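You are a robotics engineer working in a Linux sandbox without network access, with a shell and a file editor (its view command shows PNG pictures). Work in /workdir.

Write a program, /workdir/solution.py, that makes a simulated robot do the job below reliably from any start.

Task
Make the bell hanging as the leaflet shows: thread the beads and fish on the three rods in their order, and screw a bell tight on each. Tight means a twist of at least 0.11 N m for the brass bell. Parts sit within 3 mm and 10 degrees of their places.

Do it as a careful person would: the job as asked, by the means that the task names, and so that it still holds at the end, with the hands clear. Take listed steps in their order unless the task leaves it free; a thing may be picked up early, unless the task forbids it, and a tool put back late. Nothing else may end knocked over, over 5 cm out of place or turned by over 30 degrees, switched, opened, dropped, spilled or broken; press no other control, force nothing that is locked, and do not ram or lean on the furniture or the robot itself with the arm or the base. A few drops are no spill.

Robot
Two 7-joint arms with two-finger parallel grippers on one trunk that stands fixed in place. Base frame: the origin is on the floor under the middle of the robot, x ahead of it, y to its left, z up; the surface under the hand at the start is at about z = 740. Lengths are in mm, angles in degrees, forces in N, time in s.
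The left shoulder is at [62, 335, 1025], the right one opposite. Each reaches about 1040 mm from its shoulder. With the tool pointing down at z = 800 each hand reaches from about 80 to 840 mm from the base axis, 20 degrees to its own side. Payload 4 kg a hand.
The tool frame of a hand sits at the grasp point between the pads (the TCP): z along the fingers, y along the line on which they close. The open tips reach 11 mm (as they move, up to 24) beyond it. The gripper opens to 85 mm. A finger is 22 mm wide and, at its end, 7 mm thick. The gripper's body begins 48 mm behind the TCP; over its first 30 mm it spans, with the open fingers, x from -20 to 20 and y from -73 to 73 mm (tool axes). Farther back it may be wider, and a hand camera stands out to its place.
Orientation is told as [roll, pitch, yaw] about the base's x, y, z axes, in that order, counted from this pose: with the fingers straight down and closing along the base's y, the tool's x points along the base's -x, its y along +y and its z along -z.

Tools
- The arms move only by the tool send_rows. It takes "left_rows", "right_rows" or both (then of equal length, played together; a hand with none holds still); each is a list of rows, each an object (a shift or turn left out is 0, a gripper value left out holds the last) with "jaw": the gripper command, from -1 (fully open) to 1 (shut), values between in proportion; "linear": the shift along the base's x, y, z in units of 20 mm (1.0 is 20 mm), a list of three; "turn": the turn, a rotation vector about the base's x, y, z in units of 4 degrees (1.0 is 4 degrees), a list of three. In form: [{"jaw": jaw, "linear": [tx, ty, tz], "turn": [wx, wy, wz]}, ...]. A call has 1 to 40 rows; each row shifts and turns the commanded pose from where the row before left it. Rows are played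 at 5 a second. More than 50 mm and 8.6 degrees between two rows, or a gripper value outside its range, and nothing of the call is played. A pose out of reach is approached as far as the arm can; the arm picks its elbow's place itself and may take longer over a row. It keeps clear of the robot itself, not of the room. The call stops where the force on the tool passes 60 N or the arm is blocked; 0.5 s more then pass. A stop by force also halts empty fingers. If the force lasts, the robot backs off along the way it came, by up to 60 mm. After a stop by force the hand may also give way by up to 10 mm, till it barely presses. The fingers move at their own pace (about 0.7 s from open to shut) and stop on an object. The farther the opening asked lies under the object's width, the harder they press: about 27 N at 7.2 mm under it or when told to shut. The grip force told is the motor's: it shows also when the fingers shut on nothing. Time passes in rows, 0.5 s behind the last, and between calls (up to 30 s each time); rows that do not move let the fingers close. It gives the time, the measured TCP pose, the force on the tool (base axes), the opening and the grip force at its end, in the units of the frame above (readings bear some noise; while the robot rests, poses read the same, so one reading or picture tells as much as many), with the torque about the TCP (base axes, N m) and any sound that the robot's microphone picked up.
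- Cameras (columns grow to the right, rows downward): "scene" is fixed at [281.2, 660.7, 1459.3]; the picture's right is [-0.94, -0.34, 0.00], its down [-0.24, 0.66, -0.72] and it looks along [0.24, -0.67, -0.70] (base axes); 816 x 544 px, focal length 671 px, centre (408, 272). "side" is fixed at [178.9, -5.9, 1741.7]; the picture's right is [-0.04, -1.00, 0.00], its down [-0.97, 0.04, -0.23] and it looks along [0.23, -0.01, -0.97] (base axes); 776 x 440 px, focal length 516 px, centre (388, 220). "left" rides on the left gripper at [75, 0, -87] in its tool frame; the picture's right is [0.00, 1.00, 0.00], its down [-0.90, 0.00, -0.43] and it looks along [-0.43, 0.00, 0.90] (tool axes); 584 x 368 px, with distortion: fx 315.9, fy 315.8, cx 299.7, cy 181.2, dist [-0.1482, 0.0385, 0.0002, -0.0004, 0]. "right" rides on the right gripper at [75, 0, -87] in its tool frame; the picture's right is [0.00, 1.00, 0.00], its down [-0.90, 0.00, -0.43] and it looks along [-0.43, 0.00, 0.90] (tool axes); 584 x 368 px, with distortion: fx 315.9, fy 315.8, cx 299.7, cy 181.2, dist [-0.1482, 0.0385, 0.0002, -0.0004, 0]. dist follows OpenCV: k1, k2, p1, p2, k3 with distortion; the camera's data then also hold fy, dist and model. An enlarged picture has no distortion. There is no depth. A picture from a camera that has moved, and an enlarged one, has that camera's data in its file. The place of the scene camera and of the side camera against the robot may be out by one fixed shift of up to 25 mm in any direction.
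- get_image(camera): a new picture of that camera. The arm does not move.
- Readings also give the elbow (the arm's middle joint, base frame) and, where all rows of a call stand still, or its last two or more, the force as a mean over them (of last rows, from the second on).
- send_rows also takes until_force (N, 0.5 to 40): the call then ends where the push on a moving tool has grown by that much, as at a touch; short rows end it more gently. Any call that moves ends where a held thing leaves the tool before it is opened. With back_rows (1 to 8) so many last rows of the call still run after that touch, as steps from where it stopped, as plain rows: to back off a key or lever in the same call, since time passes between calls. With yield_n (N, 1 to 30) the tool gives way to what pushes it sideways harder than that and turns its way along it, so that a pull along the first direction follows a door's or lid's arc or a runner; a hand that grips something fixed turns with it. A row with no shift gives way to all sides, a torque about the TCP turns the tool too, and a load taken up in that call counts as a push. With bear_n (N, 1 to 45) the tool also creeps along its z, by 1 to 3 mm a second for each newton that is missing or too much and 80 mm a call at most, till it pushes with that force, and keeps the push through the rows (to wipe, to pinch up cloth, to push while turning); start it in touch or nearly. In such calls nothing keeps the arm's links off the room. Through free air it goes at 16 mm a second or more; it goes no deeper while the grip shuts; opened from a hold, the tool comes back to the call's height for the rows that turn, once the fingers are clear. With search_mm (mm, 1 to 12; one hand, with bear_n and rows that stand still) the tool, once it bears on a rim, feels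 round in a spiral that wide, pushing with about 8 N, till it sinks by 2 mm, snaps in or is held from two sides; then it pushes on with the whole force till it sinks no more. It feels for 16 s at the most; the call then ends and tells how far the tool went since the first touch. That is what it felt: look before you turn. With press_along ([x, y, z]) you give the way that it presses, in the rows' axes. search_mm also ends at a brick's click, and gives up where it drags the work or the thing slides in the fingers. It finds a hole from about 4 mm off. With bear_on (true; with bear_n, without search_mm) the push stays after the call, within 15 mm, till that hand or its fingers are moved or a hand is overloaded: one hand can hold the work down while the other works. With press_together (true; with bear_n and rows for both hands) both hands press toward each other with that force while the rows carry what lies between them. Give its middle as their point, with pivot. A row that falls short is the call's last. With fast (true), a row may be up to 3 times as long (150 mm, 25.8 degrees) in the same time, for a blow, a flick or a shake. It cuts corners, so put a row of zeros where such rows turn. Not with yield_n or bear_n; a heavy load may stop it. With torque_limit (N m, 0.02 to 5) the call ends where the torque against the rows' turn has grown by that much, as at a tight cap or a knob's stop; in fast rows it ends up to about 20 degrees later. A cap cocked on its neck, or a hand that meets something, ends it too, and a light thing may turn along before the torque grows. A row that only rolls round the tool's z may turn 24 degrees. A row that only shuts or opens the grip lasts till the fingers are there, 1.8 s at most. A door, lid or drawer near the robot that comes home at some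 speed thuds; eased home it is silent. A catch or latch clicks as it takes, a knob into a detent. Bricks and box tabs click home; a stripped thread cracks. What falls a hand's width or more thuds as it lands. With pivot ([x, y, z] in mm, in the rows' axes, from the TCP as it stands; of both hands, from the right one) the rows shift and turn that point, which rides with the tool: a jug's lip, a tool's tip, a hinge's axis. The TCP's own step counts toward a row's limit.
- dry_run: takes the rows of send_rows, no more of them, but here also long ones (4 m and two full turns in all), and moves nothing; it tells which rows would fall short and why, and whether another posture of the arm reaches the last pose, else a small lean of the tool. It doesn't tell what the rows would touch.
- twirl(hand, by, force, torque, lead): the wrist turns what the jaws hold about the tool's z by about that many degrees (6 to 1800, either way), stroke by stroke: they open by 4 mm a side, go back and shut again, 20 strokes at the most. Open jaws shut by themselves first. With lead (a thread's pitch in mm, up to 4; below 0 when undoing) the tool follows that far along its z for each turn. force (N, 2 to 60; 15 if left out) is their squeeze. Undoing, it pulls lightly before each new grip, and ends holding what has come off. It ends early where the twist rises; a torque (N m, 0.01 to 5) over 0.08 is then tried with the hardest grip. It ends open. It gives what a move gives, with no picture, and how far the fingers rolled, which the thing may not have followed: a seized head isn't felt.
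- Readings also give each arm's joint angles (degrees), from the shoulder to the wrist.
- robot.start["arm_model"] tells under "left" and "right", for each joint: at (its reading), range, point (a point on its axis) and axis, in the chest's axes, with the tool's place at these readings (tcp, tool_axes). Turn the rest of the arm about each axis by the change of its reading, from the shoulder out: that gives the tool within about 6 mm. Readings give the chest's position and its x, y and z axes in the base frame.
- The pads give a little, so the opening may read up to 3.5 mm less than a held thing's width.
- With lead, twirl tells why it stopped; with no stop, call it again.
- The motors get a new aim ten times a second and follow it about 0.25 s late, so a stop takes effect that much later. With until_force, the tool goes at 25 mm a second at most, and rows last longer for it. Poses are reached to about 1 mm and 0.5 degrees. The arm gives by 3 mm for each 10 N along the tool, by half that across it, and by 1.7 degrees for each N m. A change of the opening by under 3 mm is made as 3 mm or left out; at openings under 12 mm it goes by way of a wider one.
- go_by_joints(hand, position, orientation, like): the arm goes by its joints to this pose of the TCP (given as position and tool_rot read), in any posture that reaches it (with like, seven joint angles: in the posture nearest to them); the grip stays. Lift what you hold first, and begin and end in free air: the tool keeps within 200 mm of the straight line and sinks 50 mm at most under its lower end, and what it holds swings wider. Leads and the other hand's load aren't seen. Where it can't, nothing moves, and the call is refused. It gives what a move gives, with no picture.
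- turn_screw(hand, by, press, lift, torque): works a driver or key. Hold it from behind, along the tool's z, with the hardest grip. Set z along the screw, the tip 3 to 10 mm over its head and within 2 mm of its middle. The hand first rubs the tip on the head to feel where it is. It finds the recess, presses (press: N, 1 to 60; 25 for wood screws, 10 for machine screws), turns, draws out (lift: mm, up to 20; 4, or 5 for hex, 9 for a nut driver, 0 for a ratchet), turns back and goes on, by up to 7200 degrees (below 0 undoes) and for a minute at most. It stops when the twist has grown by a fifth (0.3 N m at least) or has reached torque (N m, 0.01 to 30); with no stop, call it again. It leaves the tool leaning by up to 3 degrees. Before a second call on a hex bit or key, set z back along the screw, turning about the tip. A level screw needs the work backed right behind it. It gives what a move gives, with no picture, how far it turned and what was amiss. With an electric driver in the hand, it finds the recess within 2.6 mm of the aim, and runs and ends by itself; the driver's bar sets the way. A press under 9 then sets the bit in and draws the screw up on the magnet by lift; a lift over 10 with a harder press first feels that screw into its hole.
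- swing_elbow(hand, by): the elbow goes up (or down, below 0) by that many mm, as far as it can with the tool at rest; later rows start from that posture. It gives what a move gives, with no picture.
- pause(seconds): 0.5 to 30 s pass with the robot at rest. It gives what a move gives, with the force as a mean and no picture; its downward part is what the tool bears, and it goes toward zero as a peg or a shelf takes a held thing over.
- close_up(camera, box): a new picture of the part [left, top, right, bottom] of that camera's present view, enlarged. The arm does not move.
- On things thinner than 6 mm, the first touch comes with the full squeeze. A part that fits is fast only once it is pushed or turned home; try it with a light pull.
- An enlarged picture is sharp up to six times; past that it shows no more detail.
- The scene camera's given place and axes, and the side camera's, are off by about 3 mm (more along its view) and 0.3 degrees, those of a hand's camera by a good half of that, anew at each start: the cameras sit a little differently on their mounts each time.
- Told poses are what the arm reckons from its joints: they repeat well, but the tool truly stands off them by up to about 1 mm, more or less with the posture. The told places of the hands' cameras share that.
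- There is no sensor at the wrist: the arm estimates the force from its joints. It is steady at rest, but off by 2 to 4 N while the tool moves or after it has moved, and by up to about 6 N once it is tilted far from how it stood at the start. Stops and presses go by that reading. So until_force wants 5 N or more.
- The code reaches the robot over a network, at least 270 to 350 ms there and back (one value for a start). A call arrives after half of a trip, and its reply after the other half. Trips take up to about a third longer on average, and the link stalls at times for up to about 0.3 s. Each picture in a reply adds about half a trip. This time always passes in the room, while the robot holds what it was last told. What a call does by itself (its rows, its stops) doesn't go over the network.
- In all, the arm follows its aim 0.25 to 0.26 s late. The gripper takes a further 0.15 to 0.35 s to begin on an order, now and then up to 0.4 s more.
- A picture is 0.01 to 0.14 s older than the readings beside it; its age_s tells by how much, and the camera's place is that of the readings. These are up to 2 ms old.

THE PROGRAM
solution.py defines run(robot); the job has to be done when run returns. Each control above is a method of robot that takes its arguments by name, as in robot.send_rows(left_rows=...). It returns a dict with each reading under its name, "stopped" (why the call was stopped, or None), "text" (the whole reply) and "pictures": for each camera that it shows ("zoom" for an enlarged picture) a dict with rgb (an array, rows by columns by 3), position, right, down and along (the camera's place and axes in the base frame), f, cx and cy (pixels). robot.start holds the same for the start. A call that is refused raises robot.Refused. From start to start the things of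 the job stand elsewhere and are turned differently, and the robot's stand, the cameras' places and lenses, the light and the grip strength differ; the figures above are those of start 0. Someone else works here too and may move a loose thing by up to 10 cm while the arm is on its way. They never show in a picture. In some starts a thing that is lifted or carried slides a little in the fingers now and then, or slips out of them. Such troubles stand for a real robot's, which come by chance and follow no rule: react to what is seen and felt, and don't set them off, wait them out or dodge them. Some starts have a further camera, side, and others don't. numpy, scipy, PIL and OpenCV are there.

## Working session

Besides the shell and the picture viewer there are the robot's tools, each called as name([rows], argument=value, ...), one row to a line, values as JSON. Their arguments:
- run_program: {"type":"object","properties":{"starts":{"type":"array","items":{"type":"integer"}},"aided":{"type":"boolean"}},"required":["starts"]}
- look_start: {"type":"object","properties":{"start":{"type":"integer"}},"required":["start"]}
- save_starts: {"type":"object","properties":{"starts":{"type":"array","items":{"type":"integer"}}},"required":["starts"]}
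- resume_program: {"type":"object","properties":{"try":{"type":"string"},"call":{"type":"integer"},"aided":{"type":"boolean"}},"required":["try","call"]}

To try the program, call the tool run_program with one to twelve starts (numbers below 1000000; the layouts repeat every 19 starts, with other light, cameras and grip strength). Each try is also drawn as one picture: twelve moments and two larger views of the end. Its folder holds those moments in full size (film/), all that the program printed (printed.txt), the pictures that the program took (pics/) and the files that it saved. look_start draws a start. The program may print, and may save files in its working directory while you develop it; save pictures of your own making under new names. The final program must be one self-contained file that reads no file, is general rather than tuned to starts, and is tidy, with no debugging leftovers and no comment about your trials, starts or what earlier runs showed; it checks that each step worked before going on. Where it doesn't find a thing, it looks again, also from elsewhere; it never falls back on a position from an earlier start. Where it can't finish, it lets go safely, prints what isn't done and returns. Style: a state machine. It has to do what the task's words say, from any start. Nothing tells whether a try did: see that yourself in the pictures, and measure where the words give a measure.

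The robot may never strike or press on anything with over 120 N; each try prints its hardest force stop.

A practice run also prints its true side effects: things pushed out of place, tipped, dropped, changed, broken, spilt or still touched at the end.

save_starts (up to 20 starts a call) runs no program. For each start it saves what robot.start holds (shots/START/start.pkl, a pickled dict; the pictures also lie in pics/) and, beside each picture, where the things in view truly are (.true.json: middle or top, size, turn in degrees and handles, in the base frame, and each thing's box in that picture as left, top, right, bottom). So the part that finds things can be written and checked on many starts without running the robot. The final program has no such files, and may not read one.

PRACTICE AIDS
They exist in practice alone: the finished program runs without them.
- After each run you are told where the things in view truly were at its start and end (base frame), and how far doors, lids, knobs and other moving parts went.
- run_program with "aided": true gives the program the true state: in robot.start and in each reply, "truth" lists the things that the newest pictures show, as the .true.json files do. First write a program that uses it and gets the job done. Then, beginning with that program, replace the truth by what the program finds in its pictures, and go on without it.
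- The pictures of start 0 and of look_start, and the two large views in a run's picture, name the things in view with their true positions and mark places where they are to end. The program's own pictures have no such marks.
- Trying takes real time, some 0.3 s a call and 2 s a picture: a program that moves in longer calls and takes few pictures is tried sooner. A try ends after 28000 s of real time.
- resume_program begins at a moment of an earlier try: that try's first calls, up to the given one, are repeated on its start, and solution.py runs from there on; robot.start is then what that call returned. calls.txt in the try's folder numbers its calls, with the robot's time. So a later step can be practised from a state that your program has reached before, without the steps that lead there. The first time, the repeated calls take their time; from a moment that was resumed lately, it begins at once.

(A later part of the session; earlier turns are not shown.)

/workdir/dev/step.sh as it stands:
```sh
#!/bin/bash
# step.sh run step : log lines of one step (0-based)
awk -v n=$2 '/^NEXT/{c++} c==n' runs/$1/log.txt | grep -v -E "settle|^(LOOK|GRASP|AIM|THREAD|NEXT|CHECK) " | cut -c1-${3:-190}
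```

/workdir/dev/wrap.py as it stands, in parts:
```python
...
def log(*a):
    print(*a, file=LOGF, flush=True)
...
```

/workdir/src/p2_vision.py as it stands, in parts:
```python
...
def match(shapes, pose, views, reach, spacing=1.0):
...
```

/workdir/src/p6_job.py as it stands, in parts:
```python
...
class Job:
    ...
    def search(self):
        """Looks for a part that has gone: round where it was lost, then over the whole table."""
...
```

View /workdir/view/a.png

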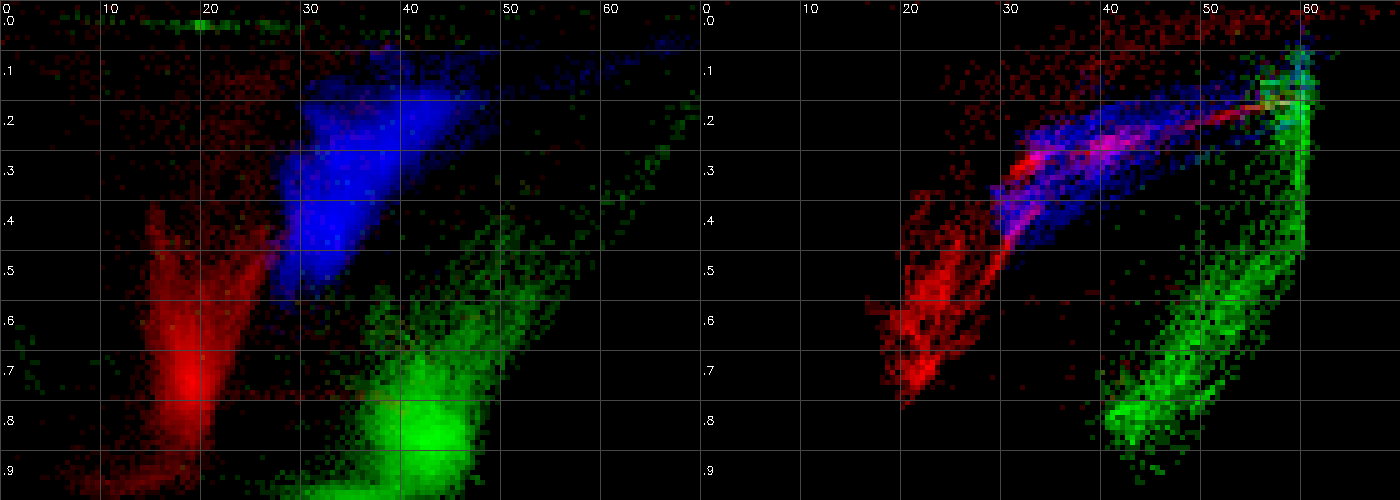

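```bash
cd /workdir && python - <<'P'
import glob,re
for f in sorted(glob.glob('runs/0[12][3890]_*/log.txt')+glob.glob('runs/024_*/log.txt')):
    kind=None; out=[]; prev=''
    for l in open(f):
        m=re.match(r"(CHOOSE|SEARCH).*\('(.*?)',",l)
        m2=re.match(r"    (\w+ bead|\w+ fish|bell) \[",l)
        if m2: kind=m2.group(1)
        m=re.search(r"hold v\d+ .* d \[(.*?)\] dturn \[(.*?)\]",l)
        if m:
            d=[float(x) for x in m.group(1).split()]; t=[float(x) for x in m.group(2).split()]
            if max(map(abs,d))>3 or (abs(t[1])>8 and 'bead' not in kind): out.append(f"{kind[0]}{kind[-4:]}:{d[0]:.0f},{d[2]:.0f},{t[1]:.0f}")
        if 'EXC Dropped' in l and 'HOOK' not in prev: out.append(f"DROP-{kind}")
        prev=l
    if out: print(f[5:-8],' '.join(out))
P
```

```text
013_start39 ofish:-2,7,5 bbell:4,-0,0
013_start54 DROP-orange fish
018_start48 DROP-orange fish bbell:1,12,1
018_start54 bbell:1,-3,-2
019_start64 DROP-orange fish
019_start71 DROP-green fish ofish:-0,6,1 DROP-green fish DROP-green fish
020_start93 ofish:-1,4,-28 ofish:-0,-2,29
020_start96 gfish:-0,5,-4
024_start100 ofish:-2,-3,19 bbell:-4,0,36
024_start101 bbell:2,6,0
024_start102 bbell:0,8,-0
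024_start97 bbell:-3,-1,37 bbell:3,3,-28
024_start98 bbell:-4,-1,39
024_start99 gfish:-3,5,-1
```

```bash
cd /workdir && cat src/p1_shapes.py; for a in "98 8" "102 8" "100 10" "100 5"; do set -- $a; echo "=== $a"; dev/step.sh 024_start$1 $2 200 | grep -v -E "^INSPECT|!! (inspect|search|choose)|^SEARCH|^CHOOSE" | head -9; done
```

```text
# ---------------------------------------------------------------- shapes

def ring(radius, z, count=40):
    a = np.linspace(0, 2 * np.pi, count, endpoint=False)
    return np.c_[radius * np.cos(a), radius * np.sin(a), np.full(count, z)]


def lathe(profile, count=40):
    return np.vstack([ring(r, z, count) for r, z in profile])


def box_corners(low, high):
    return np.array([[x, y, z] for x in (low[0], high[0]) for y in (low[1], high[1])
                     for z in (low[2], high[2])], float)


def rectangle(size, grow=0.0):
    return np.array([[1, 1, 0], [-1, 1, 0], [-1, -1, 0], [1, -1, 0]]) * np.r_[np.array(size) / 2 + grow, 0]


def block(size, depth, grow=0.0):
    """The corners of a box whose top is a rectangle about the origin."""
    return np.vstack([rectangle(size, grow), rectangle(size, grow) - depth * Z])


def fish_slab(outline, bevel=0.7):
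    """A convex side outline (x, z) drawn out to the fish's thickness, with its edges broken."""
    outline = np.array(outline, float)
    inner = outline - bevel * unit(outline - outline.mean(0))
    return np.vstack([np.insert(o, 1, y, axis=1)
                      for o, y in ((outline, 7 - bevel), (outline, bevel - 7), (inner, 7), (inner, -7))])


@dataclass
class Crease:
    """A closed sharp edge that shows inside a shape's outline."""
    line: np.ndarray
    facing: np.ndarray
    weight: float
    lighter: int = 0         # 1 where its outside is the lighter side, -1 its inside, 0 either
    seen_within: float = 80.0


@dataclass
class Shape:
    """A rigid thing as convex pieces, with the sharp edges that show inside its outline."""
    name: str
    pieces: list
    creases: list = ()
    half_height: float = 0.0
    width: float = 0.0       # between the pads, when held for threading

    def __post_init__(self):
        self.points = np.vstack(self.pieces)
        self.radius = np.linalg.norm(self.points, axis=1).max()


def hole_creases(z, mouth):
    """The chamfered ends of a bore along z."""
    return [crease for s in (1, -1) for crease in (Crease(ring(mouth, s * z), s * Z, 0.7),
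                                                   Crease(ring(2.9, s * (z - mouth + 2.9)), s * Z, 1.5, 1, 50))]


def bead_shape():
    half = [(10.47, 3.0), (10.0, 5.0), (8.9, 6.9), (7.25, 8.5)]
    creases = hole_creases(8.5, 4.15) + [Crease(ring(7.25, s * 8.5), s * Z, 0.7) for s in (1, -1)]
    return Shape("bead", [lathe(half + [(r, -z) for r, z in half])], creases, 8.5, 21.0)


def fish_shape():
    """The hole runs along z through the origin; the tail points along x."""
    a = np.linspace(0, 2 * np.pi, 48, endpoint=False)
    body = np.c_[np.minimum(23 * np.cos(a), 21.9), np.clip(15.5 * np.sin(a), -14.5, 14.5)]
    fins = [[(20.5, 0), (21.9, s * 4.8), (34.1, s * 12.2), (31.4, 0)] for s in (1, -1)]
    side = np.r_[body[3:46], [(21.9, -4.8), (34.1, -12.2), (31.4, 0), (34.1, 12.2), (21.9, 4.8)]]
    creases = hole_creases(14.5, 3.9)
    for s in (1, -1):
        creases.append(Crease(np.insert(side * 0.985, 1, s * 6.7, axis=1), s * Y, 0.3))
        for x, z, facing, within in ((21.9, 4.8, 73, 41), (33.8, 12.0, 62, 45)):      # waist and fin tip
            across = np.array([[x, -6.3, s * z], [x, 6.3, s * z]])
            creases.append(Crease(across, turn(Y, -s * facing) @ X, 0.6, 0, within))
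    return Shape("fish", [fish_slab(o) for o in [body] + fins], creases, 14.5, 14.0)


def bell_shape():
    """The mouth opens along z."""
    cup = [(7.0, -10.5), (10.6, -8.3), (13.5, -5.2), (15.3, -1.7), (16.1, 2.0), (16.2, 17.0)]
    pieces = [lathe([(7.0, -20.0), (7.0, -9.5)]), lathe(cup), lathe([(16.2, 16.5), (17.3, 19.0), (17.3, 20.0)])]
    creases = [Crease(ring(17.3, 20.0), Z, 0.5), Crease(ring(16.1, 20.0), Z, 1.5, 1),
               Crease(ring(3.0, 15.5), Z, 2.0, -1, 45)]
    return Shape("bell", pieces, creases, 20.0, 33.2)


def rod_shape(y, length, start=0.0):
    """A rod, from the middle of the bar's top; the bar runs along y."""
    return Shape("rod", [lathe([(ROD_RADIUS, start), (ROD_RADIUS, length - 1.2), (1.4, length)], 24) + y * Y])


def plate(size):
    return Shape("plate", [rectangle(size)])


BEAD, FISH, BELL, BAR = bead_shape(), fish_shape(), bell_shape(), plate(BAR_SIZE)
FISH_LENGTH, FISH_MIDDLE = 56.5, 5.5 * X
LEAFLET = Shape("leaflet", [rectangle(LEAFLET_SIZE) + LEAFLET_SIZE[0] / 2 * X])   # from its lower edge
ROD_SHAPES = {name: rod_shape(*rod) for name, rod in RODS.items()}


def tip_reach(gap):
    """How far the finger tips stand out beyond the TCP at this opening."""
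    return np.sqrt(57.15 ** 2 - (gap / 2 - 5) ** 2) - 32.3


def hand_boxes(gap, shut_to=None):
    """The hand as boxes (low and high corner) in its tool frame, pads first.

    With shut_to, the fingers take up all the room that they sweep in closing to that opening.
    """
    shut_to = gap if shut_to is None else shut_to
    inner, outer, tip, root = shut_to / 2, gap / 2, tip_reach(shut_to), tip_reach(gap)
    finger = [((-11, inner, root - 38), (11, outer + 7, tip)),
              ((-10, inner + 7, root - 42), (10, outer + 14, tip - 6)),
              ((-14, inner, root - 64), (14, outer + 33, tip - 41))]
    boxes = [box for low, high in finger
             for box in ((low, high), ((low[0], -high[1], low[2]), (high[0], -low[1], high[2])))]
    boxes += [((-18, -outer - 42, -50), (18, -min(inner, 9), tip - 60)),
              ((-18, min(inner, 9), -50), (18, outer + 42, tip - 60)),
              ((-20, -73, -100), (20, 73, -48)),        # body
              ((-57, -17, -126), (-30, 17, -82)),       # box opposite the camera
              ((62, -15, -122), (99, 15, -83)),         # camera
              ((30, -8, -135), (70, 8, -100)),          # its stalk
              ((30, -49, -182), (76, 49, -143)),        # module on the wrist
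              ((-40, -40, -200), (40, 40, -98)),
              ((-48, -48, -360), (48, 48, -200))]
    return np.array(boxes, float)


@lru_cache(maxsize=None)
def hand_points(opening, width):
    """Points on the skin of the fingers, and of the rest of the hand, as it shuts from opening to width."""
    skins = []
    for i, (low, high) in enumerate(hand_boxes(opening, width)):
        if high[2] < -60:
            low, high = low - 3, high + 3
        counts = np.ceil((high - low) / (3 if i < 4 else 5 if high[2] > -135 else 15)).astype(int) + 1
        grid = np.stack(np.meshgrid(*map(np.linspace, low, high, counts)), -1).reshape(-1, 3)
        skins.append(grid[np.any((grid == low) | (grid == high), axis=1)])
    return np.vstack(skins[:4]), np.vstack(skins[4:])


=== 98 8
    loose 6 [('belbell', 334, -241, 770, 0.55), ('redbead', 267, -216, 758, 0.77), ('belbell', 426, -232, 762, 0.63), ('blufish', 324, 189, 777, 0.67), ('belbell', 344, -56, 773, 0.6), ('yelbead', 412
    loose 6 [('belbell', 334, -241, 770, 0.55), ('redbead', 267, -216, 758, 0.77), ('belbell', 426, -232, 762, 0.63), ('belbell', 344, -56, 773, 0.6), ('blufish', 322, 190, 773, 0.72), ('yelbead', 413
    loose 6 [('belbell', 334, -241, 770, 0.55), ('redbead', 267, -216, 758, 0.77), ('belbell', 426, -232, 762, 0.63), ('blufish', 322, 190, 773, 0.73), ('belbell', 343, -63, 768, 0.67), ('yelbead', 41
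    loose 6 [('belbell', 334, -241, 770, 0.55), ('redbead', 267, -216, 758, 0.77), ('belbell', 426, -232, 762, 0.63), ('blufish', 321, 190, 773, 0.78), ('belbell', 343, -57, 770, 0.59), ('yelbead', 41
    loose 6 [('belbell', 334, -241, 770, 0.55), ('redbead', 267, -216, 758, 0.77), ('belbell', 426, -232, 762, 0.63), ('belbell', 343, -59, 768, 0.62), ('blufish', 322, 190, 774, 0.74), ('yelbead', 41
    loose 6 [('belbell', 334, -241, 770, 0.55), ('redbead', 267, -216, 758, 0.77), ('belbell', 343, -59, 768, 0.62), ('belbell', 424, -234, 763, 0.65), ('blufish', 321, 190, 771, 0.79), ('yelbead', 41
    loose 6 [('belbell', 334, -241, 770, 0.55), ('redbead', 267, -216, 758, 0.77), ('belbell', 343, -59, 768, 0.62), ('belbell', 424, -233, 763, 0.64), ('blufish', 321, 190, 771, 0.75), ('yelbead', 41
GIVE_UP #920 t=1675 
    SKIPPED ('yellow bead', 'right') [('red barrel bead', [450.0, -81.0, 785.0], -41.0, 0), ('yellow barrel bead', [450.0, 9.0, 785.0], -48.0, 0), ('yellow barrel bead', [450.0, 99.0, 831.0], 13.0, 0)
=== 102 8
    yellow bead [254.1 329.  759. ] tilt 2 yaw -5 sh 0.62  -> left right cost 3.9 lean 12 yaw 159 slant 10 w 21+11 cpu 3.7
    yellow bead [254.1 328.7 757.5] tilt 0 yaw -1 sh 0.74 | true d=[-0.9 -0.3  1.5] yaw 147.0 tilt 0 -> left right cost 3.7 lean 10 yaw 164 slant 10 w 21+11 cpu 6.8
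    fit v196 yellow bead [254.  329.3 757.4] tilt 0 yaw -1 sh 0.89 moved [-0.1  0.6 -0.1] | true d=[-1.   0.3  1.4] yaw 147.0 tilt 0
    hold v198 gap 20.5 held [ 0.7  0.  19.7] d [0.7 0.  0.1] dturn [-0.  -0.6  0. ] slant 9 sh 0.93 | true d=[-0.6  0.5  0.7] yaw 135.0 tilt 1
    rod right [450.1  21.4 848.2] d [ 0.3 -0.1  0.2]
    stop send_rows #770 None [443.5  19.6 893. ]   [-1.3  0.5 -0.6] {'heard': 'thud'} .0, 1.0]]
heard: thud
    stop pause #771 None [ 359.1 -479.4 1081.2]   [-1.3 -1.2  0.9] {'heard': 'thud'} .0, 1.0]]
heard: thud
=== 100 10
    loose 6 
    loose 6 
    loose 6 
    loose 6 
    loose 7 [('belbell', 272, -258, 768, 0.59), ('belbell', 382, -64, 771, 0.69), ('orafish', 334, 9, 757, 0.75), ('belbell', 356, -221, 778, 0.58), ('redbead', 475, 194, 759, 0.89), ('grefish', 527, 
    loose 7 [('belbell', 272, -258, 768, 0.59), ('belbell', 382, -64, 771, 0.69), ('orafish', 334, 9, 757, 0.75), ('belbell', 356, -221, 778, 0.58), ('grefish', 527, 288, 760, 0.4), ('belbell', 361, -
    loose 7 [('belbell', 272, -258, 768, 0.59), ('belbell', 382, -64, 771, 0.69), ('orafish', 334, 9, 757, 0.75), ('belbell', 356, -221, 778, 0.58), ('grefish', 527, 288, 760, 0.4), ('belbell', 361, -
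GIVE_UP #863 t=1461 
    SKIPPED ('red bead', 'middle') [('red barrel bead', [450.0, -31.0, 785.0], -87.0, 180), ('yellow barrel bead', [450.0, 149.0, 831.0], 89.0, 0), ('yellow barrel bead', [450.0, 60.0, 785.0], 53.0, 0
=== 100 5
    green fish [524. 282. 766.] tilt 93 yaw -109 sh 0.78  -> left right cost 19.3 lean 19 yaw 160 slant 70 w 56+11 cpu 0.6
    green fish [521.  283.9 764.3] tilt 6 yaw -136 sh 0.40 | true d=[-5.  -1.1 -5.7] yaw -112.0 tilt 80 -> left right cost 1.3 lean 6 yaw 44 slant 0 w 14+11 cpu 1.8
    fit v128 green fish [520.1 283.1 764.2] tilt 6 yaw -136 sh 0.20 moved [-0.9 -0.8 -0.1] | true d=[-5.9 -1.9 -5.8] yaw -112.0 tilt 80
    !! grasp -> LOOK
    green fish [521.  283.9 764.3] tilt 6 yaw -136 sh 0.40 | true d=[-5.  -1.1 -5.7] yaw -112.0 tilt 80 -> left right cost 0.6 lean 6 yaw 44 slant 0 w 14+11 cpu 1.3
    fit v132 green fish [520.6 283.1 764.3] tilt 7 yaw -137 sh 0.23 moved [-0.4 -0.8 -0. ] | true d=[-5.4 -1.9 -5.7] yaw -112.0 tilt 80
    !! grasp -> LOOK
    green fish [521.  283.9 764.3] tilt 6 yaw -136 sh 0.40 | true d=[-5.  -1.1 -5.7] yaw -112.0 tilt 80 -> left right cost 0.6 lean 6 yaw 44 slant 0 w 14+11 cpu 1.3
    fit v136 green fish [520.8 283.2 764.3] tilt 7 yaw -136 sh 0.24 moved [-0.2 -0.7 -0.1] | true d=[-5.2 -1.8 -5.7] yaw -112.0 tilt 80
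```

```bash
cd /workdir && rm -rf /tmp/src_024 && cp -r src /tmp/src_024 && grep -n -E "\.clear\b|shows\(|level_at|\.hide\(|\.paint\(" src/*.py dev/*.py | cut -c1-170; sed -n 1,200p dev/data.py | head -40
```

```text
src/p2_vision.py:20:        self.clear = np.zeros(self.rgb.shape[:2], np.uint8)
src/p2_vision.py:21:        self.clear[2:-2, 2:-2] = 1
src/p2_vision.py:23:            self.hide(tool.to_base(box_corners(low, high)))
src/p2_vision.py:56:        self.paint(self.clear, points, 0, grow)
src/p2_vision.py:58:    def shows(self, uv):
src/p2_vision.py:60:        height, width = self.clear.shape
src/p2_vision.py:61:        return self.clear[np.clip(v, 0, height - 1), np.clip(u, 0, width - 1)] > 0
src/p2_vision.py:168:            line = line.only(view.shows(line.uv))
src/p3_find.py:18:    on_mat = np.zeros_like(view.clear)
src/p3_find.py:20:        view.paint(on_mat, mat, 1)
src/p3_find.py:21:    pixels = rgb[(on_mat & view.clear) > 0][::5]
src/p3_find.py:40:    return {name: (np.clip(m, -1, 1) * view.clear).astype(np.float32) for name, m in maps.items()}
src/p3_find.py:69:            total, count = total + sample(likeness, uv) * view.shows(uv), count + view.shows(uv)
src/p3_find.py:123:        mask = np.zeros_like(view.clear)
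src/p3_find.py:125:            view.paint(mask, self.pose.to_base(piece), 1, grow)
src/p3_find.py:130:        return view.shows(view.project(self.points()[::7])).mean()
src/p3_find.py:134:        shown = self.silhouette(view) & (view.clear > 0)
src/p3_find.py:139:        around = self.silhouette(view, 6.0) & ~self.silhouette(view, 2.0) & (view.clear > 0)
src/p3_find.py:193:def spot(view, maps, level_at):
src/p3_find.py:205:            level = level_at(view.on_level(seed, MAT_Z + 10))
src/p3b_bench.py:60:    def level_at(self, point):
src/p3b_bench.py:155:        view.hide(self.bar.to_base(block(np.add(BAR_SIZE, (0, 32)), 20, 2)))
src/p3b_bench.py:156:        view.hide(self.leaflet.to_base(LEAFLET.points), 2)
src/p3b_bench.py:158:            view.hide(self.bar.to_base(rod.points), 2)
src/p3b_bench.py:160:            view.hide(part.points(), 3)
src/p3b_bench.py:168:            view.paint(maps["white"], holder, 0.0)
src/p3b_bench.py:169:            sightings += [(readings, view) for readings in spot(view, maps, self.level_at)]
src/p6_job.py:378:        view.hide(arm.pose.to_base(arm.load), 1.5)
src/p6_job.py:478:        self.visits.clear()
dev/lab.py:20:        for u,o,s in zip(l.uv,l.outer,view.shows(l.uv)):
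import pickle,cv2,numpy as np
def load(run):
    L=pickle.load(open(run+'/log.pkl','rb'))
    for d in L:
        if 'rgb' in d: d['rgb']=cv2.imdecode(np.frombuffer(d['rgb'],np.uint8),1)
    return L
def sheet(ims,out,cols=3,scale=1.0):
    ims=[cv2.resize(np.ascontiguousarray(i),None,fx=scale,fy=scale,interpolation=cv2.INTER_AREA if scale<1 else cv2.INTER_CUBIC) for i in ims]
    h=max(i.shape[0] for i in ims);w=max(i.shape[1] for i in ims)
    M=np.zeros(((len(ims)+cols-1)//cols*h,cols*w,3),np.uint8)
    for k,i in enumerate(ims): M[k//cols*h:k//cols*h+i.shape[0],k%cols*w:k%cols*w+i.shape[1]]=i
    cv2.imwrite(out,M[...,::-1])
```

```bash
cd /workdir; ls; wc -l src/*; cat dev/build.sh; ls runs | tail -30
```

```text
dev
pics
runs
shots
solution.py
src
start0
view
  111 src/p0_head.py
  150 src/p1_shapes.py
  236 src/p2_vision.py
  251 src/p3_find.py
  240 src/p3b_bench.py
  270 src/p4_arm.py
  243 src/p5_plan.py
  511 src/p6_job.py
 2012 total
#!/bin/bash
# build.sh [dev]: concatenates src into solution.py
cd /workdir
python - "$1" <<'P'
import sys,glob
files=sorted(glob.glob('src/p*.py'))
s="\n\n\n".join(open(f).read().strip("\n") for f in files)+"\n"
if sys.argv[1]=='dev': s+=open('dev/wrap.py').read()
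open('solution.py','w').write(s)
compile(s,'solution.py','exec')
print(files,len(s.splitlines()),'lines')
P
018_start54
018_start58
018_start59
018_start61
018_start65
019_start63
019_start64
019_start66
019_start68
019_start70
019_start71
019_start77
019_start78
020_start82
020_start85
020_start88
020_start89
020_start91
020_start93
020_start94
020_start96
021_start82
022_start82
023_start82
024_start100
024_start101
024_start102
024_start97
024_start98
024_start99
```

```bash
cd /workdir; cat src/p0_head.py src/p1_shapes.py src/p2_vision.py
```

```text
"""Threads the bell hanging as its leaflet shows and screws the three bells tight.

Lengths are in mm, angles in degrees, forces in N; places are in the base frame.
"""
from collections import Counter
from dataclasses import dataclass, field, replace
from enum import Enum, auto
from functools import lru_cache
from itertools import product

import cv2
import numpy as np
from scipy.spatial.transform import Rotation

X, Y, Z = np.eye(3)
TOOL_DOWN = np.diag([-1.0, 1.0, -1.0])

# Heights and sizes of the kit.
TABLE_Z, MAT_Z, STRIP_Z, HOLDER_Z, BAR_Z = 740.0, 748.0, 758.0, 769.0, 777.0
BAR_SIZE, HOLDER_SIZE, MAT_SIZE, LEAFLET_SIZE = (40.0, 250.0), (90.0, 150.0), (322.0, 671.0), (297.0, 420.0)
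LEAFLET_Z, LEAFLET_LEAN, MAT_RIM = 746.5, 28.5, 3.5
DRAWING_SIZE, DRAWING_PLACE = (26.0, 165.0), np.array([45.0, -101.5, 0.0])     # of the bar on the leaflet
STRIPS = [((254.0, 56.0), (-105, -35, 35, 105), 20.0),      # size, places and height of the pegs
          ((194.0, 56.0), (-75, 0, 75), 8.0)]
ROD_RADIUS, THREAD_PITCH = 2.5, 0.8
RODS = {"left": (90.0, 71.0), "middle": (0.0, 117.0), "right": (-90.0, 71.0)}  # place, length


# ---------------------------------------------------------------- geometry

def unit(v):
    return v / np.maximum(np.linalg.norm(v, axis=-1, keepdims=True), 1e-12)


def turn(axis, degrees=1.0):
    """The rotation matrix for the rotation vector axis * degrees."""
    return cv2.Rodrigues(np.radians(np.asarray(axis, float) * degrees))[0]


def turn_of(matrix):
    """The rotation vector of a rotation matrix, in degrees."""
    return Rotation.from_matrix(matrix).as_rotvec(degrees=True)


def angle(a, b):
    return float(np.degrees(np.arctan2(np.linalg.norm(np.cross(a, b)), a @ b)))


def wrap(degrees):
    return (degrees + 180.0) % 360.0 - 180.0


def swing(a, b):
    """The shortest rotation vector that takes direction a to direction b."""
    return unit(np.cross(a, b)) * angle(a, b)


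def heading(v):
    return float(np.degrees(np.arctan2(v[1], v[0])))


def tool_turn(yaw, pitch=0.0):
    """Tool axes with the camera looking along yaw; pitch leans the fingers that way."""
    return turn(Z, yaw) @ turn(Y, -pitch) @ TOOL_DOWN


@dataclass
class Pose:
    p: np.ndarray
    R: np.ndarray = field(default_factory=lambda: np.eye(3))

    def __matmul__(self, other):
        return Pose(self.p + self.R @ other.p, self.R @ other.R)

    def inverse(self):
        return Pose(-self.R.T @ self.p, self.R.T)

    def to_base(self, points):
        return np.asarray(points) @ self.R.T + self.p

    def to_local(self, points):
        return (np.asarray(points) - self.p) @ self.R

    def shifted(self, by):
        return Pose(self.p + by, self.R)

    def backed(self, by):
        """This tool pose drawn back along its fingers."""
        return self.shifted(-by * self.R[:, 2])

    def at_height(self, z):
        return Pose(np.array([self.p[0], self.p[1], z]), self.R)

    def lean_and_yaw(self):
        """A tool's axes, split into a lean from the vertical and a yaw."""
        lean = swing(-Z, self.R[:, 2])
        return lean, heading(-(turn(lean).T @ self.R)[:, 0])


def between(a, b, step, yaw_change=None):
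    """Tool poses from a to b, at most step mm and 7 degrees apart."""
    (lean_a, yaw_a), (lean_b, yaw_b) = a.lean_and_yaw(), b.lean_and_yaw()
    if yaw_change is None:
        yaw_change = wrap(yaw_b - yaw_a)
    sweep = np.linalg.norm(lean_b - lean_a) + abs(yaw_change)
    count = int(np.ceil(max(np.linalg.norm(b.p - a.p) / step, sweep / 7.0, 1e-6)))
    return [Pose(a.p + s * (b.p - a.p),
                 turn(lean_a + s * (lean_b - lean_a)) @ tool_turn(yaw_a + s * yaw_change))
            for s in np.arange(1, count + 1) / count]


# ---------------------------------------------------------------- shapes

def ring(radius, z, count=40):
    a = np.linspace(0, 2 * np.pi, count, endpoint=False)
    return np.c_[radius * np.cos(a), radius * np.sin(a), np.full(count, z)]


def lathe(profile, count=40):
    return np.vstack([ring(r, z, count) for r, z in profile])


def box_corners(low, high):
    return np.array([[x, y, z] for x in (low[0], high[0]) for y in (low[1], high[1])
                     for z in (low[2], high[2])], float)


def rectangle(size, grow=0.0):
    return np.array([[1, 1, 0], [-1, 1, 0], [-1, -1, 0], [1, -1, 0]]) * np.r_[np.array(size) / 2 + grow, 0]


def block(size, depth, grow=0.0):
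    """The corners of a box whose top is a rectangle about the origin."""
    return np.vstack([rectangle(size, grow), rectangle(size, grow) - depth * Z])


def fish_slab(outline, bevel=0.7):
    """A convex side outline (x, z) drawn out to the fish's thickness, with its edges broken."""
    outline = np.array(outline, float)
    inner = outline - bevel * unit(outline - outline.mean(0))
    return np.vstack([np.insert(o, 1, y, axis=1)
                      for o, y in ((outline, 7 - bevel), (outline, bevel - 7), (inner, 7), (inner, -7))])


@dataclass
class Crease:
    """A closed sharp edge that shows inside a shape's outline."""
    line: np.ndarray
    facing: np.ndarray
    weight: float
    lighter: int = 0         # 1 where its outside is the lighter side, -1 its inside, 0 either
    seen_within: float = 80.0


@dataclass
class Shape:
    """A rigid thing as convex pieces, with the sharp edges that show inside its outline."""
    name: str
    pieces: list
    creases: list = ()
    half_height: float = 0.0
    width: float = 0.0       # between the pads, when held for threading

    def __post_init__(self):
        self.points = np.vstack(self.pieces)
        self.radius = np.linalg.norm(self.points, axis=1).max()


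def hole_creases(z, mouth):
    """The chamfered ends of a bore along z."""
    return [crease for s in (1, -1) for crease in (Crease(ring(mouth, s * z), s * Z, 0.7),
                                                   Crease(ring(2.9, s * (z - mouth + 2.9)), s * Z, 1.5, 1, 50))]


def bead_shape():
    half = [(10.47, 3.0), (10.0, 5.0), (8.9, 6.9), (7.25, 8.5)]
    creases = hole_creases(8.5, 4.15) + [Crease(ring(7.25, s * 8.5), s * Z, 0.7) for s in (1, -1)]
    return Shape("bead", [lathe(half + [(r, -z) for r, z in half])], creases, 8.5, 21.0)


def fish_shape():
    """The hole runs along z through the origin; the tail points along x."""
    a = np.linspace(0, 2 * np.pi, 48, endpoint=False)
    body = np.c_[np.minimum(23 * np.cos(a), 21.9), np.clip(15.5 * np.sin(a), -14.5, 14.5)]
    fins = [[(20.5, 0), (21.9, s * 4.8), (34.1, s * 12.2), (31.4, 0)] for s in (1, -1)]
    side = np.r_[body[3:46], [(21.9, -4.8), (34.1, -12.2), (31.4, 0), (34.1, 12.2), (21.9, 4.8)]]
    creases = hole_creases(14.5, 3.9)
    for s in (1, -1):
        creases.append(Crease(np.insert(side * 0.985, 1, s * 6.7, axis=1), s * Y, 0.3))
        for x, z, facing, within in ((21.9, 4.8, 73, 41), (33.8, 12.0, 62, 45)):      # waist and fin tip
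            across = np.array([[x, -6.3, s * z], [x, 6.3, s * z]])
            creases.append(Crease(across, turn(Y, -s * facing) @ X, 0.6, 0, within))
    return Shape("fish", [fish_slab(o) for o in [body] + fins], creases, 14.5, 14.0)


def bell_shape():
    """The mouth opens along z."""
    cup = [(7.0, -10.5), (10.6, -8.3), (13.5, -5.2), (15.3, -1.7), (16.1, 2.0), (16.2, 17.0)]
    pieces = [lathe([(7.0, -20.0), (7.0, -9.5)]), lathe(cup), lathe([(16.2, 16.5), (17.3, 19.0), (17.3, 20.0)])]
    creases = [Crease(ring(17.3, 20.0), Z, 0.5), Crease(ring(16.1, 20.0), Z, 1.5, 1),
               Crease(ring(3.0, 15.5), Z, 2.0, -1, 45)]
    return Shape("bell", pieces, creases, 20.0, 33.2)


def rod_shape(y, length, start=0.0):
    """A rod, from the middle of the bar's top; the bar runs along y."""
    return Shape("rod", [lathe([(ROD_RADIUS, start), (ROD_RADIUS, length - 1.2), (1.4, length)], 24) + y * Y])


def plate(size):
    return Shape("plate", [rectangle(size)])


BEAD, FISH, BELL, BAR = bead_shape(), fish_shape(), bell_shape(), plate(BAR_SIZE)
FISH_LENGTH, FISH_MIDDLE = 56.5, 5.5 * X
LEAFLET = Shape("leaflet", [rectangle(LEAFLET_SIZE) + LEAFLET_SIZE[0] / 2 * X])   # from its lower edge
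ROD_SHAPES = {name: rod_shape(*rod) for name, rod in RODS.items()}


def tip_reach(gap):
    """How far the finger tips stand out beyond the TCP at this opening."""
    return np.sqrt(57.15 ** 2 - (gap / 2 - 5) ** 2) - 32.3


def hand_boxes(gap, shut_to=None):
    """The hand as boxes (low and high corner) in its tool frame, pads first.

    With shut_to, the fingers take up all the room that they sweep in closing to that opening.
    """
    shut_to = gap if shut_to is None else shut_to
    inner, outer, tip, root = shut_to / 2, gap / 2, tip_reach(shut_to), tip_reach(gap)
    finger = [((-11, inner, root - 38), (11, outer + 7, tip)),
              ((-10, inner + 7, root - 42), (10, outer + 14, tip - 6)),
              ((-14, inner, root - 64), (14, outer + 33, tip - 41))]
    boxes = [box for low, high in finger
             for box in ((low, high), ((low[0], -high[1], low[2]), (high[0], -low[1], high[2])))]
    boxes += [((-18, -outer - 42, -50), (18, -min(inner, 9), tip - 60)),
              ((-18, min(inner, 9), -50), (18, outer + 42, tip - 60)),
              ((-20, -73, -100), (20, 73, -48)),        # body
              ((-57, -17, -126), (-30, 17, -82)),       # box opposite the camera
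              ((62, -15, -122), (99, 15, -83)),         # camera
              ((30, -8, -135), (70, 8, -100)),          # its stalk
              ((30, -49, -182), (76, 49, -143)),        # module on the wrist
              ((-40, -40, -200), (40, 40, -98)),
              ((-48, -48, -360), (48, 48, -200))]
    return np.array(boxes, float)


@lru_cache(maxsize=None)
def hand_points(opening, width):
    """Points on the skin of the fingers, and of the rest of the hand, as it shuts from opening to width."""
    skins = []
    for i, (low, high) in enumerate(hand_boxes(opening, width)):
        if high[2] < -60:
            low, high = low - 3, high + 3
        counts = np.ceil((high - low) / (3 if i < 4 else 5 if high[2] > -135 else 15)).astype(int) + 1
        grid = np.stack(np.meshgrid(*map(np.linspace, low, high, counts)), -1).reshape(-1, 3)
        skins.append(grid[np.any((grid == low) | (grid == high), axis=1)])
    return np.vstack(skins[:4]), np.vstack(skins[4:])


# ---------------------------------------------------------------- pictures

FLAT = (0.1, 0.01, 0.01)     # the doubt in height and tilt of a thing that lies on a known level
STILL = (1, 1, 0.5, 1, 1, 2)  # the doubt in the pose of a part that has been measured and has not moved


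def sample(image, uv):
    """The image at the pixel places uv (rows by columns by 2)."""
    uv = uv.astype(np.float32)
    return cv2.remap(image, uv[..., 0], uv[..., 1], cv2.INTER_LINEAR, borderMode=cv2.BORDER_REPLICATE)


class View:
    """An undistorted picture from a hand's camera, and where it was taken from."""

    def __init__(self, picture, tool, gap, mount):
        self.rgb = picture["rgb"].astype(np.float32) / 255
        self.f, self.centre = picture["f"], np.array([picture["cx"], picture["cy"]]) - 0.5
        self.tool, self.camera = tool, tool @ mount
        self.clear = np.zeros(self.rgb.shape[:2], np.uint8)
        self.clear[2:-2, 2:-2] = 1
        for low, high in hand_boxes(gap)[:8]:
            self.hide(tool.to_base(box_corners(low, high)))
        red, green, blue = cv2.split(cv2.GaussianBlur(self.rgb, (0, 0), 0.7))
        self.tones = cv2.merge([(red + green + blue) / 3, 1.3 * (red - green), (red + green) / 2 - blue])

    def project(self, points):
        seen = self.camera.to_local(points)
        return seen[..., :2] / np.maximum(seen[..., 2:], 1.0) * self.f + self.centre

    def scale(self, point):
        """Pixels per mm at that point."""
        return self.f / max(self.camera.to_local(point)[2], 1.0)

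    def on_level(self, uv, z):
        """Where the rays through the pixels meet the level z."""
        x = (np.asarray(uv, float) - self.centre) / self.f
        rays = np.concatenate([x, np.ones_like(x[..., :1])], -1) @ self.camera.R.T
        return self.camera.p + rays * (z - self.camera.p[2]) / np.minimum(rays[..., 2:], -1e-3)

    def paint(self, mask, points, value, grow=0.0):
        """Fills the picture of a convex thing, cut off 30 mm before the lens, and grow mm round it."""
        depths = self.camera.to_local(points)[:, 2] - 30
        cuts = [a + (b - a) * da / (da - db) for b, db in zip(points[depths <= 0], depths[depths <= 0])
                for a, da in zip(points[depths > 0], depths[depths > 0])]
        points = np.vstack([points[depths > 0], *cuts])
        if len(points):
            hull = cv2.convexHull(np.round(self.project(points)).astype(np.int32))
            cv2.fillConvexPoly(mask, hull, value)
            if grow:
                width = 2 * grow * min(self.scale(points.mean(0)), 10.0)
                cv2.polylines(mask, [hull], True, value, max(1, int(width)))

    def hide(self, points, grow=0.0):
        """Marks what lies behind this convex thing as not to be seen."""
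        self.paint(self.clear, points, 0, grow)

    def shows(self, uv):
        u, v = np.moveaxis(np.round(uv).astype(int), -1, 0)
        height, width = self.clear.shape
        return self.clear[np.clip(v, 0, height - 1), np.clip(u, 0, width - 1)] > 0


@dataclass
class Outline:
    """Samples of the edges that a shape shows in a view."""
    points: np.ndarray
    uv: np.ndarray
    normals: np.ndarray
    weights: np.ndarray
    lighter: np.ndarray
    outer: np.ndarray

    def only(self, keep):
        return Outline(*(a[keep] for a in vars(self).values()))


def outline(shape, pose, view, spacing=1.0):
    """The shape's edges, sampled every spacing mm; the normals point outward."""
    gap_px = spacing * view.scale(pose.p)
    hulls, lines = [], []
    for piece in shape.pieces:
        points = pose.to_base(piece)
        uv = view.project(points)
        order = cv2.convexHull(uv.astype(np.float32), returnPoints=False)[:, 0]
        hulls.append(uv[order])
        lines.append((points[order], uv[order], 1.0, 0))
    to_camera = unit(pose.to_local(view.camera.p))
    for crease in shape.creases:
        if to_camera @ crease.facing > np.cos(np.radians(crease.seen_within)):
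            points = pose.to_base(crease.line)
            uv = view.project(points)
            way = 1 if cv2.contourArea(uv.astype(np.float32), True) > 0 else -1
            lines.append((points[::way], uv[::way], crease.weight, crease.lighter))
    found = []
    for i, (points, uv, weight, lighter) in enumerate(lines):
        edges = np.roll(uv, -1, 0) - uv
        lengths = np.linalg.norm(edges, axis=1) + 1e-9
        ends = np.cumsum(lengths)
        count = max(int(ends[-1] / gap_px), 4)
        at = (np.arange(count) + 0.5) * ends[-1] / count
        k = np.searchsorted(ends, at)
        part = (1 - (ends[k] - at) / lengths[k])[:, None]
        places = points[k] + part * (points[(k + 1) % len(points)] - points[k])
        seen = view.project(places)
        keep = np.ones(count, bool)
        for j, hull in enumerate(hulls if i < len(hulls) else []):
            if j != i:
                outward = unit(np.roll(hull, -1, 0) - hull) @ [[0, -1], [1, 0]]
                keep &= (seen @ outward.T - (hull * outward).sum(1)).max(1) > (-0.01 if j > i else 0.2)
        normals = (edges[k] / lengths[k, None]) @ [[0, -1], [1, 0]]
        found.append((places[keep], seen[keep], normals[keep],
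                      *(np.full(keep.sum(), a) for a in (weight, lighter, i < len(hulls)))))
    return Outline(*map(np.concatenate, zip(*found)))


def nearest_edges(view, line, reach):
    """How far along its normal (pixels) each sample finds an edge, and how distinct that is (0 to 1)."""
    scale = view.scale(line.points.mean(0))
    stride = max(1.0, reach * scale / 12)
    half = int(max(reach * scale / stride, 2.0)) + 3
    offsets = np.arange(-half, half + 1) * stride
    across = line.uv[:, None] + offsets[:, None] * line.normals[:, None]
    along = stride * line.normals[:, None] @ [[0, -1], [1, 0]]
    tones = sum(sample(view.tones, across + k * along) for k in (-1, 0, 1)) / 3
    change = (tones[:, 2:] - tones[:, :-2]) / (0.1 + tones[:, :, :1].mean(1, keepdims=True))
    slope = np.where(line.lighter[:, None] == 0, np.linalg.norm(change, axis=2),
                     np.maximum(line.lighter[:, None] * change[..., 0], 0))
    before, middle, after = slope[:, :-2], slope[:, 1:-1], slope[:, 2:]
    offsets = offsets[2:-2]
    merit = np.sqrt(middle) * ((middle >= before) & (middle > after))
    merit *= np.exp(-0.5 * (offsets / max(0.7 * reach * scale, 1.5)) ** 2)
    best = merit.argmax(1)
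    a, b, c = (s[np.arange(len(best)), best] for s in (before, middle, after))
    shift = np.clip(0.5 * (a - c) / np.minimum(a - 2 * b + c, -1e-6), -0.5, 0.5)
    distinct = b ** 2 / (b ** 2 + 0.08 ** 2) * (merit.max(1) > 0)
    return offsets[best] + shift * stride, distinct


@dataclass
class Matches:
    """Edge samples, the way each has to move to meet the picture's edge, and by how much."""
    points: np.ndarray
    ways: np.ndarray
    misses: np.ndarray
    weights: np.ndarray
    hits: np.ndarray
    wanted: np.ndarray

    def rows(self, pivot):
        """How the misses answer to a shift and to a turn about the pivot."""
        return np.c_[self.ways, np.radians(np.cross(self.points - pivot, self.ways))]

    def share(self):
        """The share of the edges that the pictures bear out."""
        return self.hits.sum() / max(self.wanted.sum(), 1e-9)

    def merit(self):
        """The length of edge that is borne out, less what chance would give."""
        return self.hits.sum() - 0.25 * self.wanted.sum()


def match(shapes, pose, views, reach, spacing=1.0):
    found = [(np.zeros((0, 3)),) * 2 + (np.zeros(0),) * 4]
    for view in views:
        for shape in shapes:
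            line = outline(shape, pose, view, spacing)
            line = line.only(view.shows(line.uv))
            if len(line.uv) < 3:
                continue
            misses, distinct = nearest_edges(view, line, reach)
            depth = view.camera.to_local(line.points)[:, 2]
            misses *= depth / view.f
            x = (line.uv - view.centre) / view.f
            ways = np.c_[line.normals, -(line.normals * x).sum(1)] @ view.camera.R.T
            close = np.exp(-0.5 * (misses / np.maximum(0.35, 0.7 * depth / view.f)) ** 2)
            weights = line.weights * spacing
            found.append((line.points, ways, misses, weights * distinct, weights * distinct * close, weights))
    return Matches(*map(np.concatenate, zip(*found)))


def robust_step(rows, misses, weights, reach, stiffness, pull):
    """The least-squares step, held by a prior, that heeds only the misses that agree."""
    step = np.zeros(len(pull))
    for _ in range(4):
        w = weights / 0.5 ** 2 / (1 + ((misses - rows @ step) / (0.35 * reach)) ** 2) ** 2
        step = np.linalg.solve(stiffness + rows.T @ (w[:, None] * rows),
                               stiffness @ pull + rows.T @ (w * misses))
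    return step


def fit(shapes, pose, views, doubt, axes=np.eye(3), reach=3.0, spacing=1.0):
    """Moves the shapes, as one body, onto the edges in the views.

    doubt tells how far the pose may be out: three shifts and three turns, along axes.
    Returns the pose and how its edges match there.
    """
    frame = np.kron(np.eye(2), axes)
    stiffness = frame @ np.diag(np.asarray(doubt, float) ** -2) @ frame.T
    first = pose
    for span in np.r_[np.geomspace(reach, 0.6, 6), 0.6]:
        found = match(shapes, pose, views, span, spacing)
        pull = np.r_[first.p - pose.p, turn_of(first.R @ pose.R.T)]
        step = robust_step(found.rows(pose.p), found.misses, found.weights, span, stiffness, pull)
        pose = Pose(pose.p + step[:3], turn(step[3:]) @ pose.R)
    return pose, found


def calibrate(bar, mount, views):
    """Finds how a hand's camera truly sits on it from views of the bare bar, and the bar with it.

    Unknown are the bar's x, y and yaw, the camera's shift and turn in the tool frame, and for
    each view the little by which the tool stood off its told place.
    Returns the bar, the camera in the tool frame, and the share of the edges that bear them out.
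    """
    shapes = [BAR, *ROD_SHAPES.values()]
    doubt = np.r_[20, 20, 5, 3, 3, 4, 0.3, 0.3, 0.3, np.full(3 * len(views), 0.3)]
    x = np.zeros(len(doubt))
    for span in np.r_[np.geomspace(6.0, 0.7, 8), 0.7, 0.7]:
        pose = Pose(bar.p + [x[0], x[1], 0], turn(Z, x[2]) @ bar.R)
        true_mount = Pose(mount.p + x[3:6], turn(x[6:9]) @ mount.R)
        blocks, found = [], []
        for i, view in enumerate(views):
            view.camera = view.tool @ true_mount
            seen = match(shapes, pose.shifted(x[9 + 3 * i:12 + 3 * i]), [view], span, 2.0)
            block = np.zeros((len(seen.misses), len(x)))
            block[:, :3] = seen.rows(pose.p)[:, [0, 1, 5]]
            block[:, 3:9] = -seen.rows(view.camera.p) @ np.kron(np.eye(2), view.tool.R)
            block[:, 9 + 3 * i:12 + 3 * i] = seen.ways
            blocks.append(block)
            found.append(seen)
        x += robust_step(np.vstack(blocks), np.concatenate([f.misses for f in found]),
                         np.concatenate([f.weights for f in found]), span, np.diag(doubt ** -2), -x)
    return pose, true_mount, np.mean([f.share() for f in found])
```

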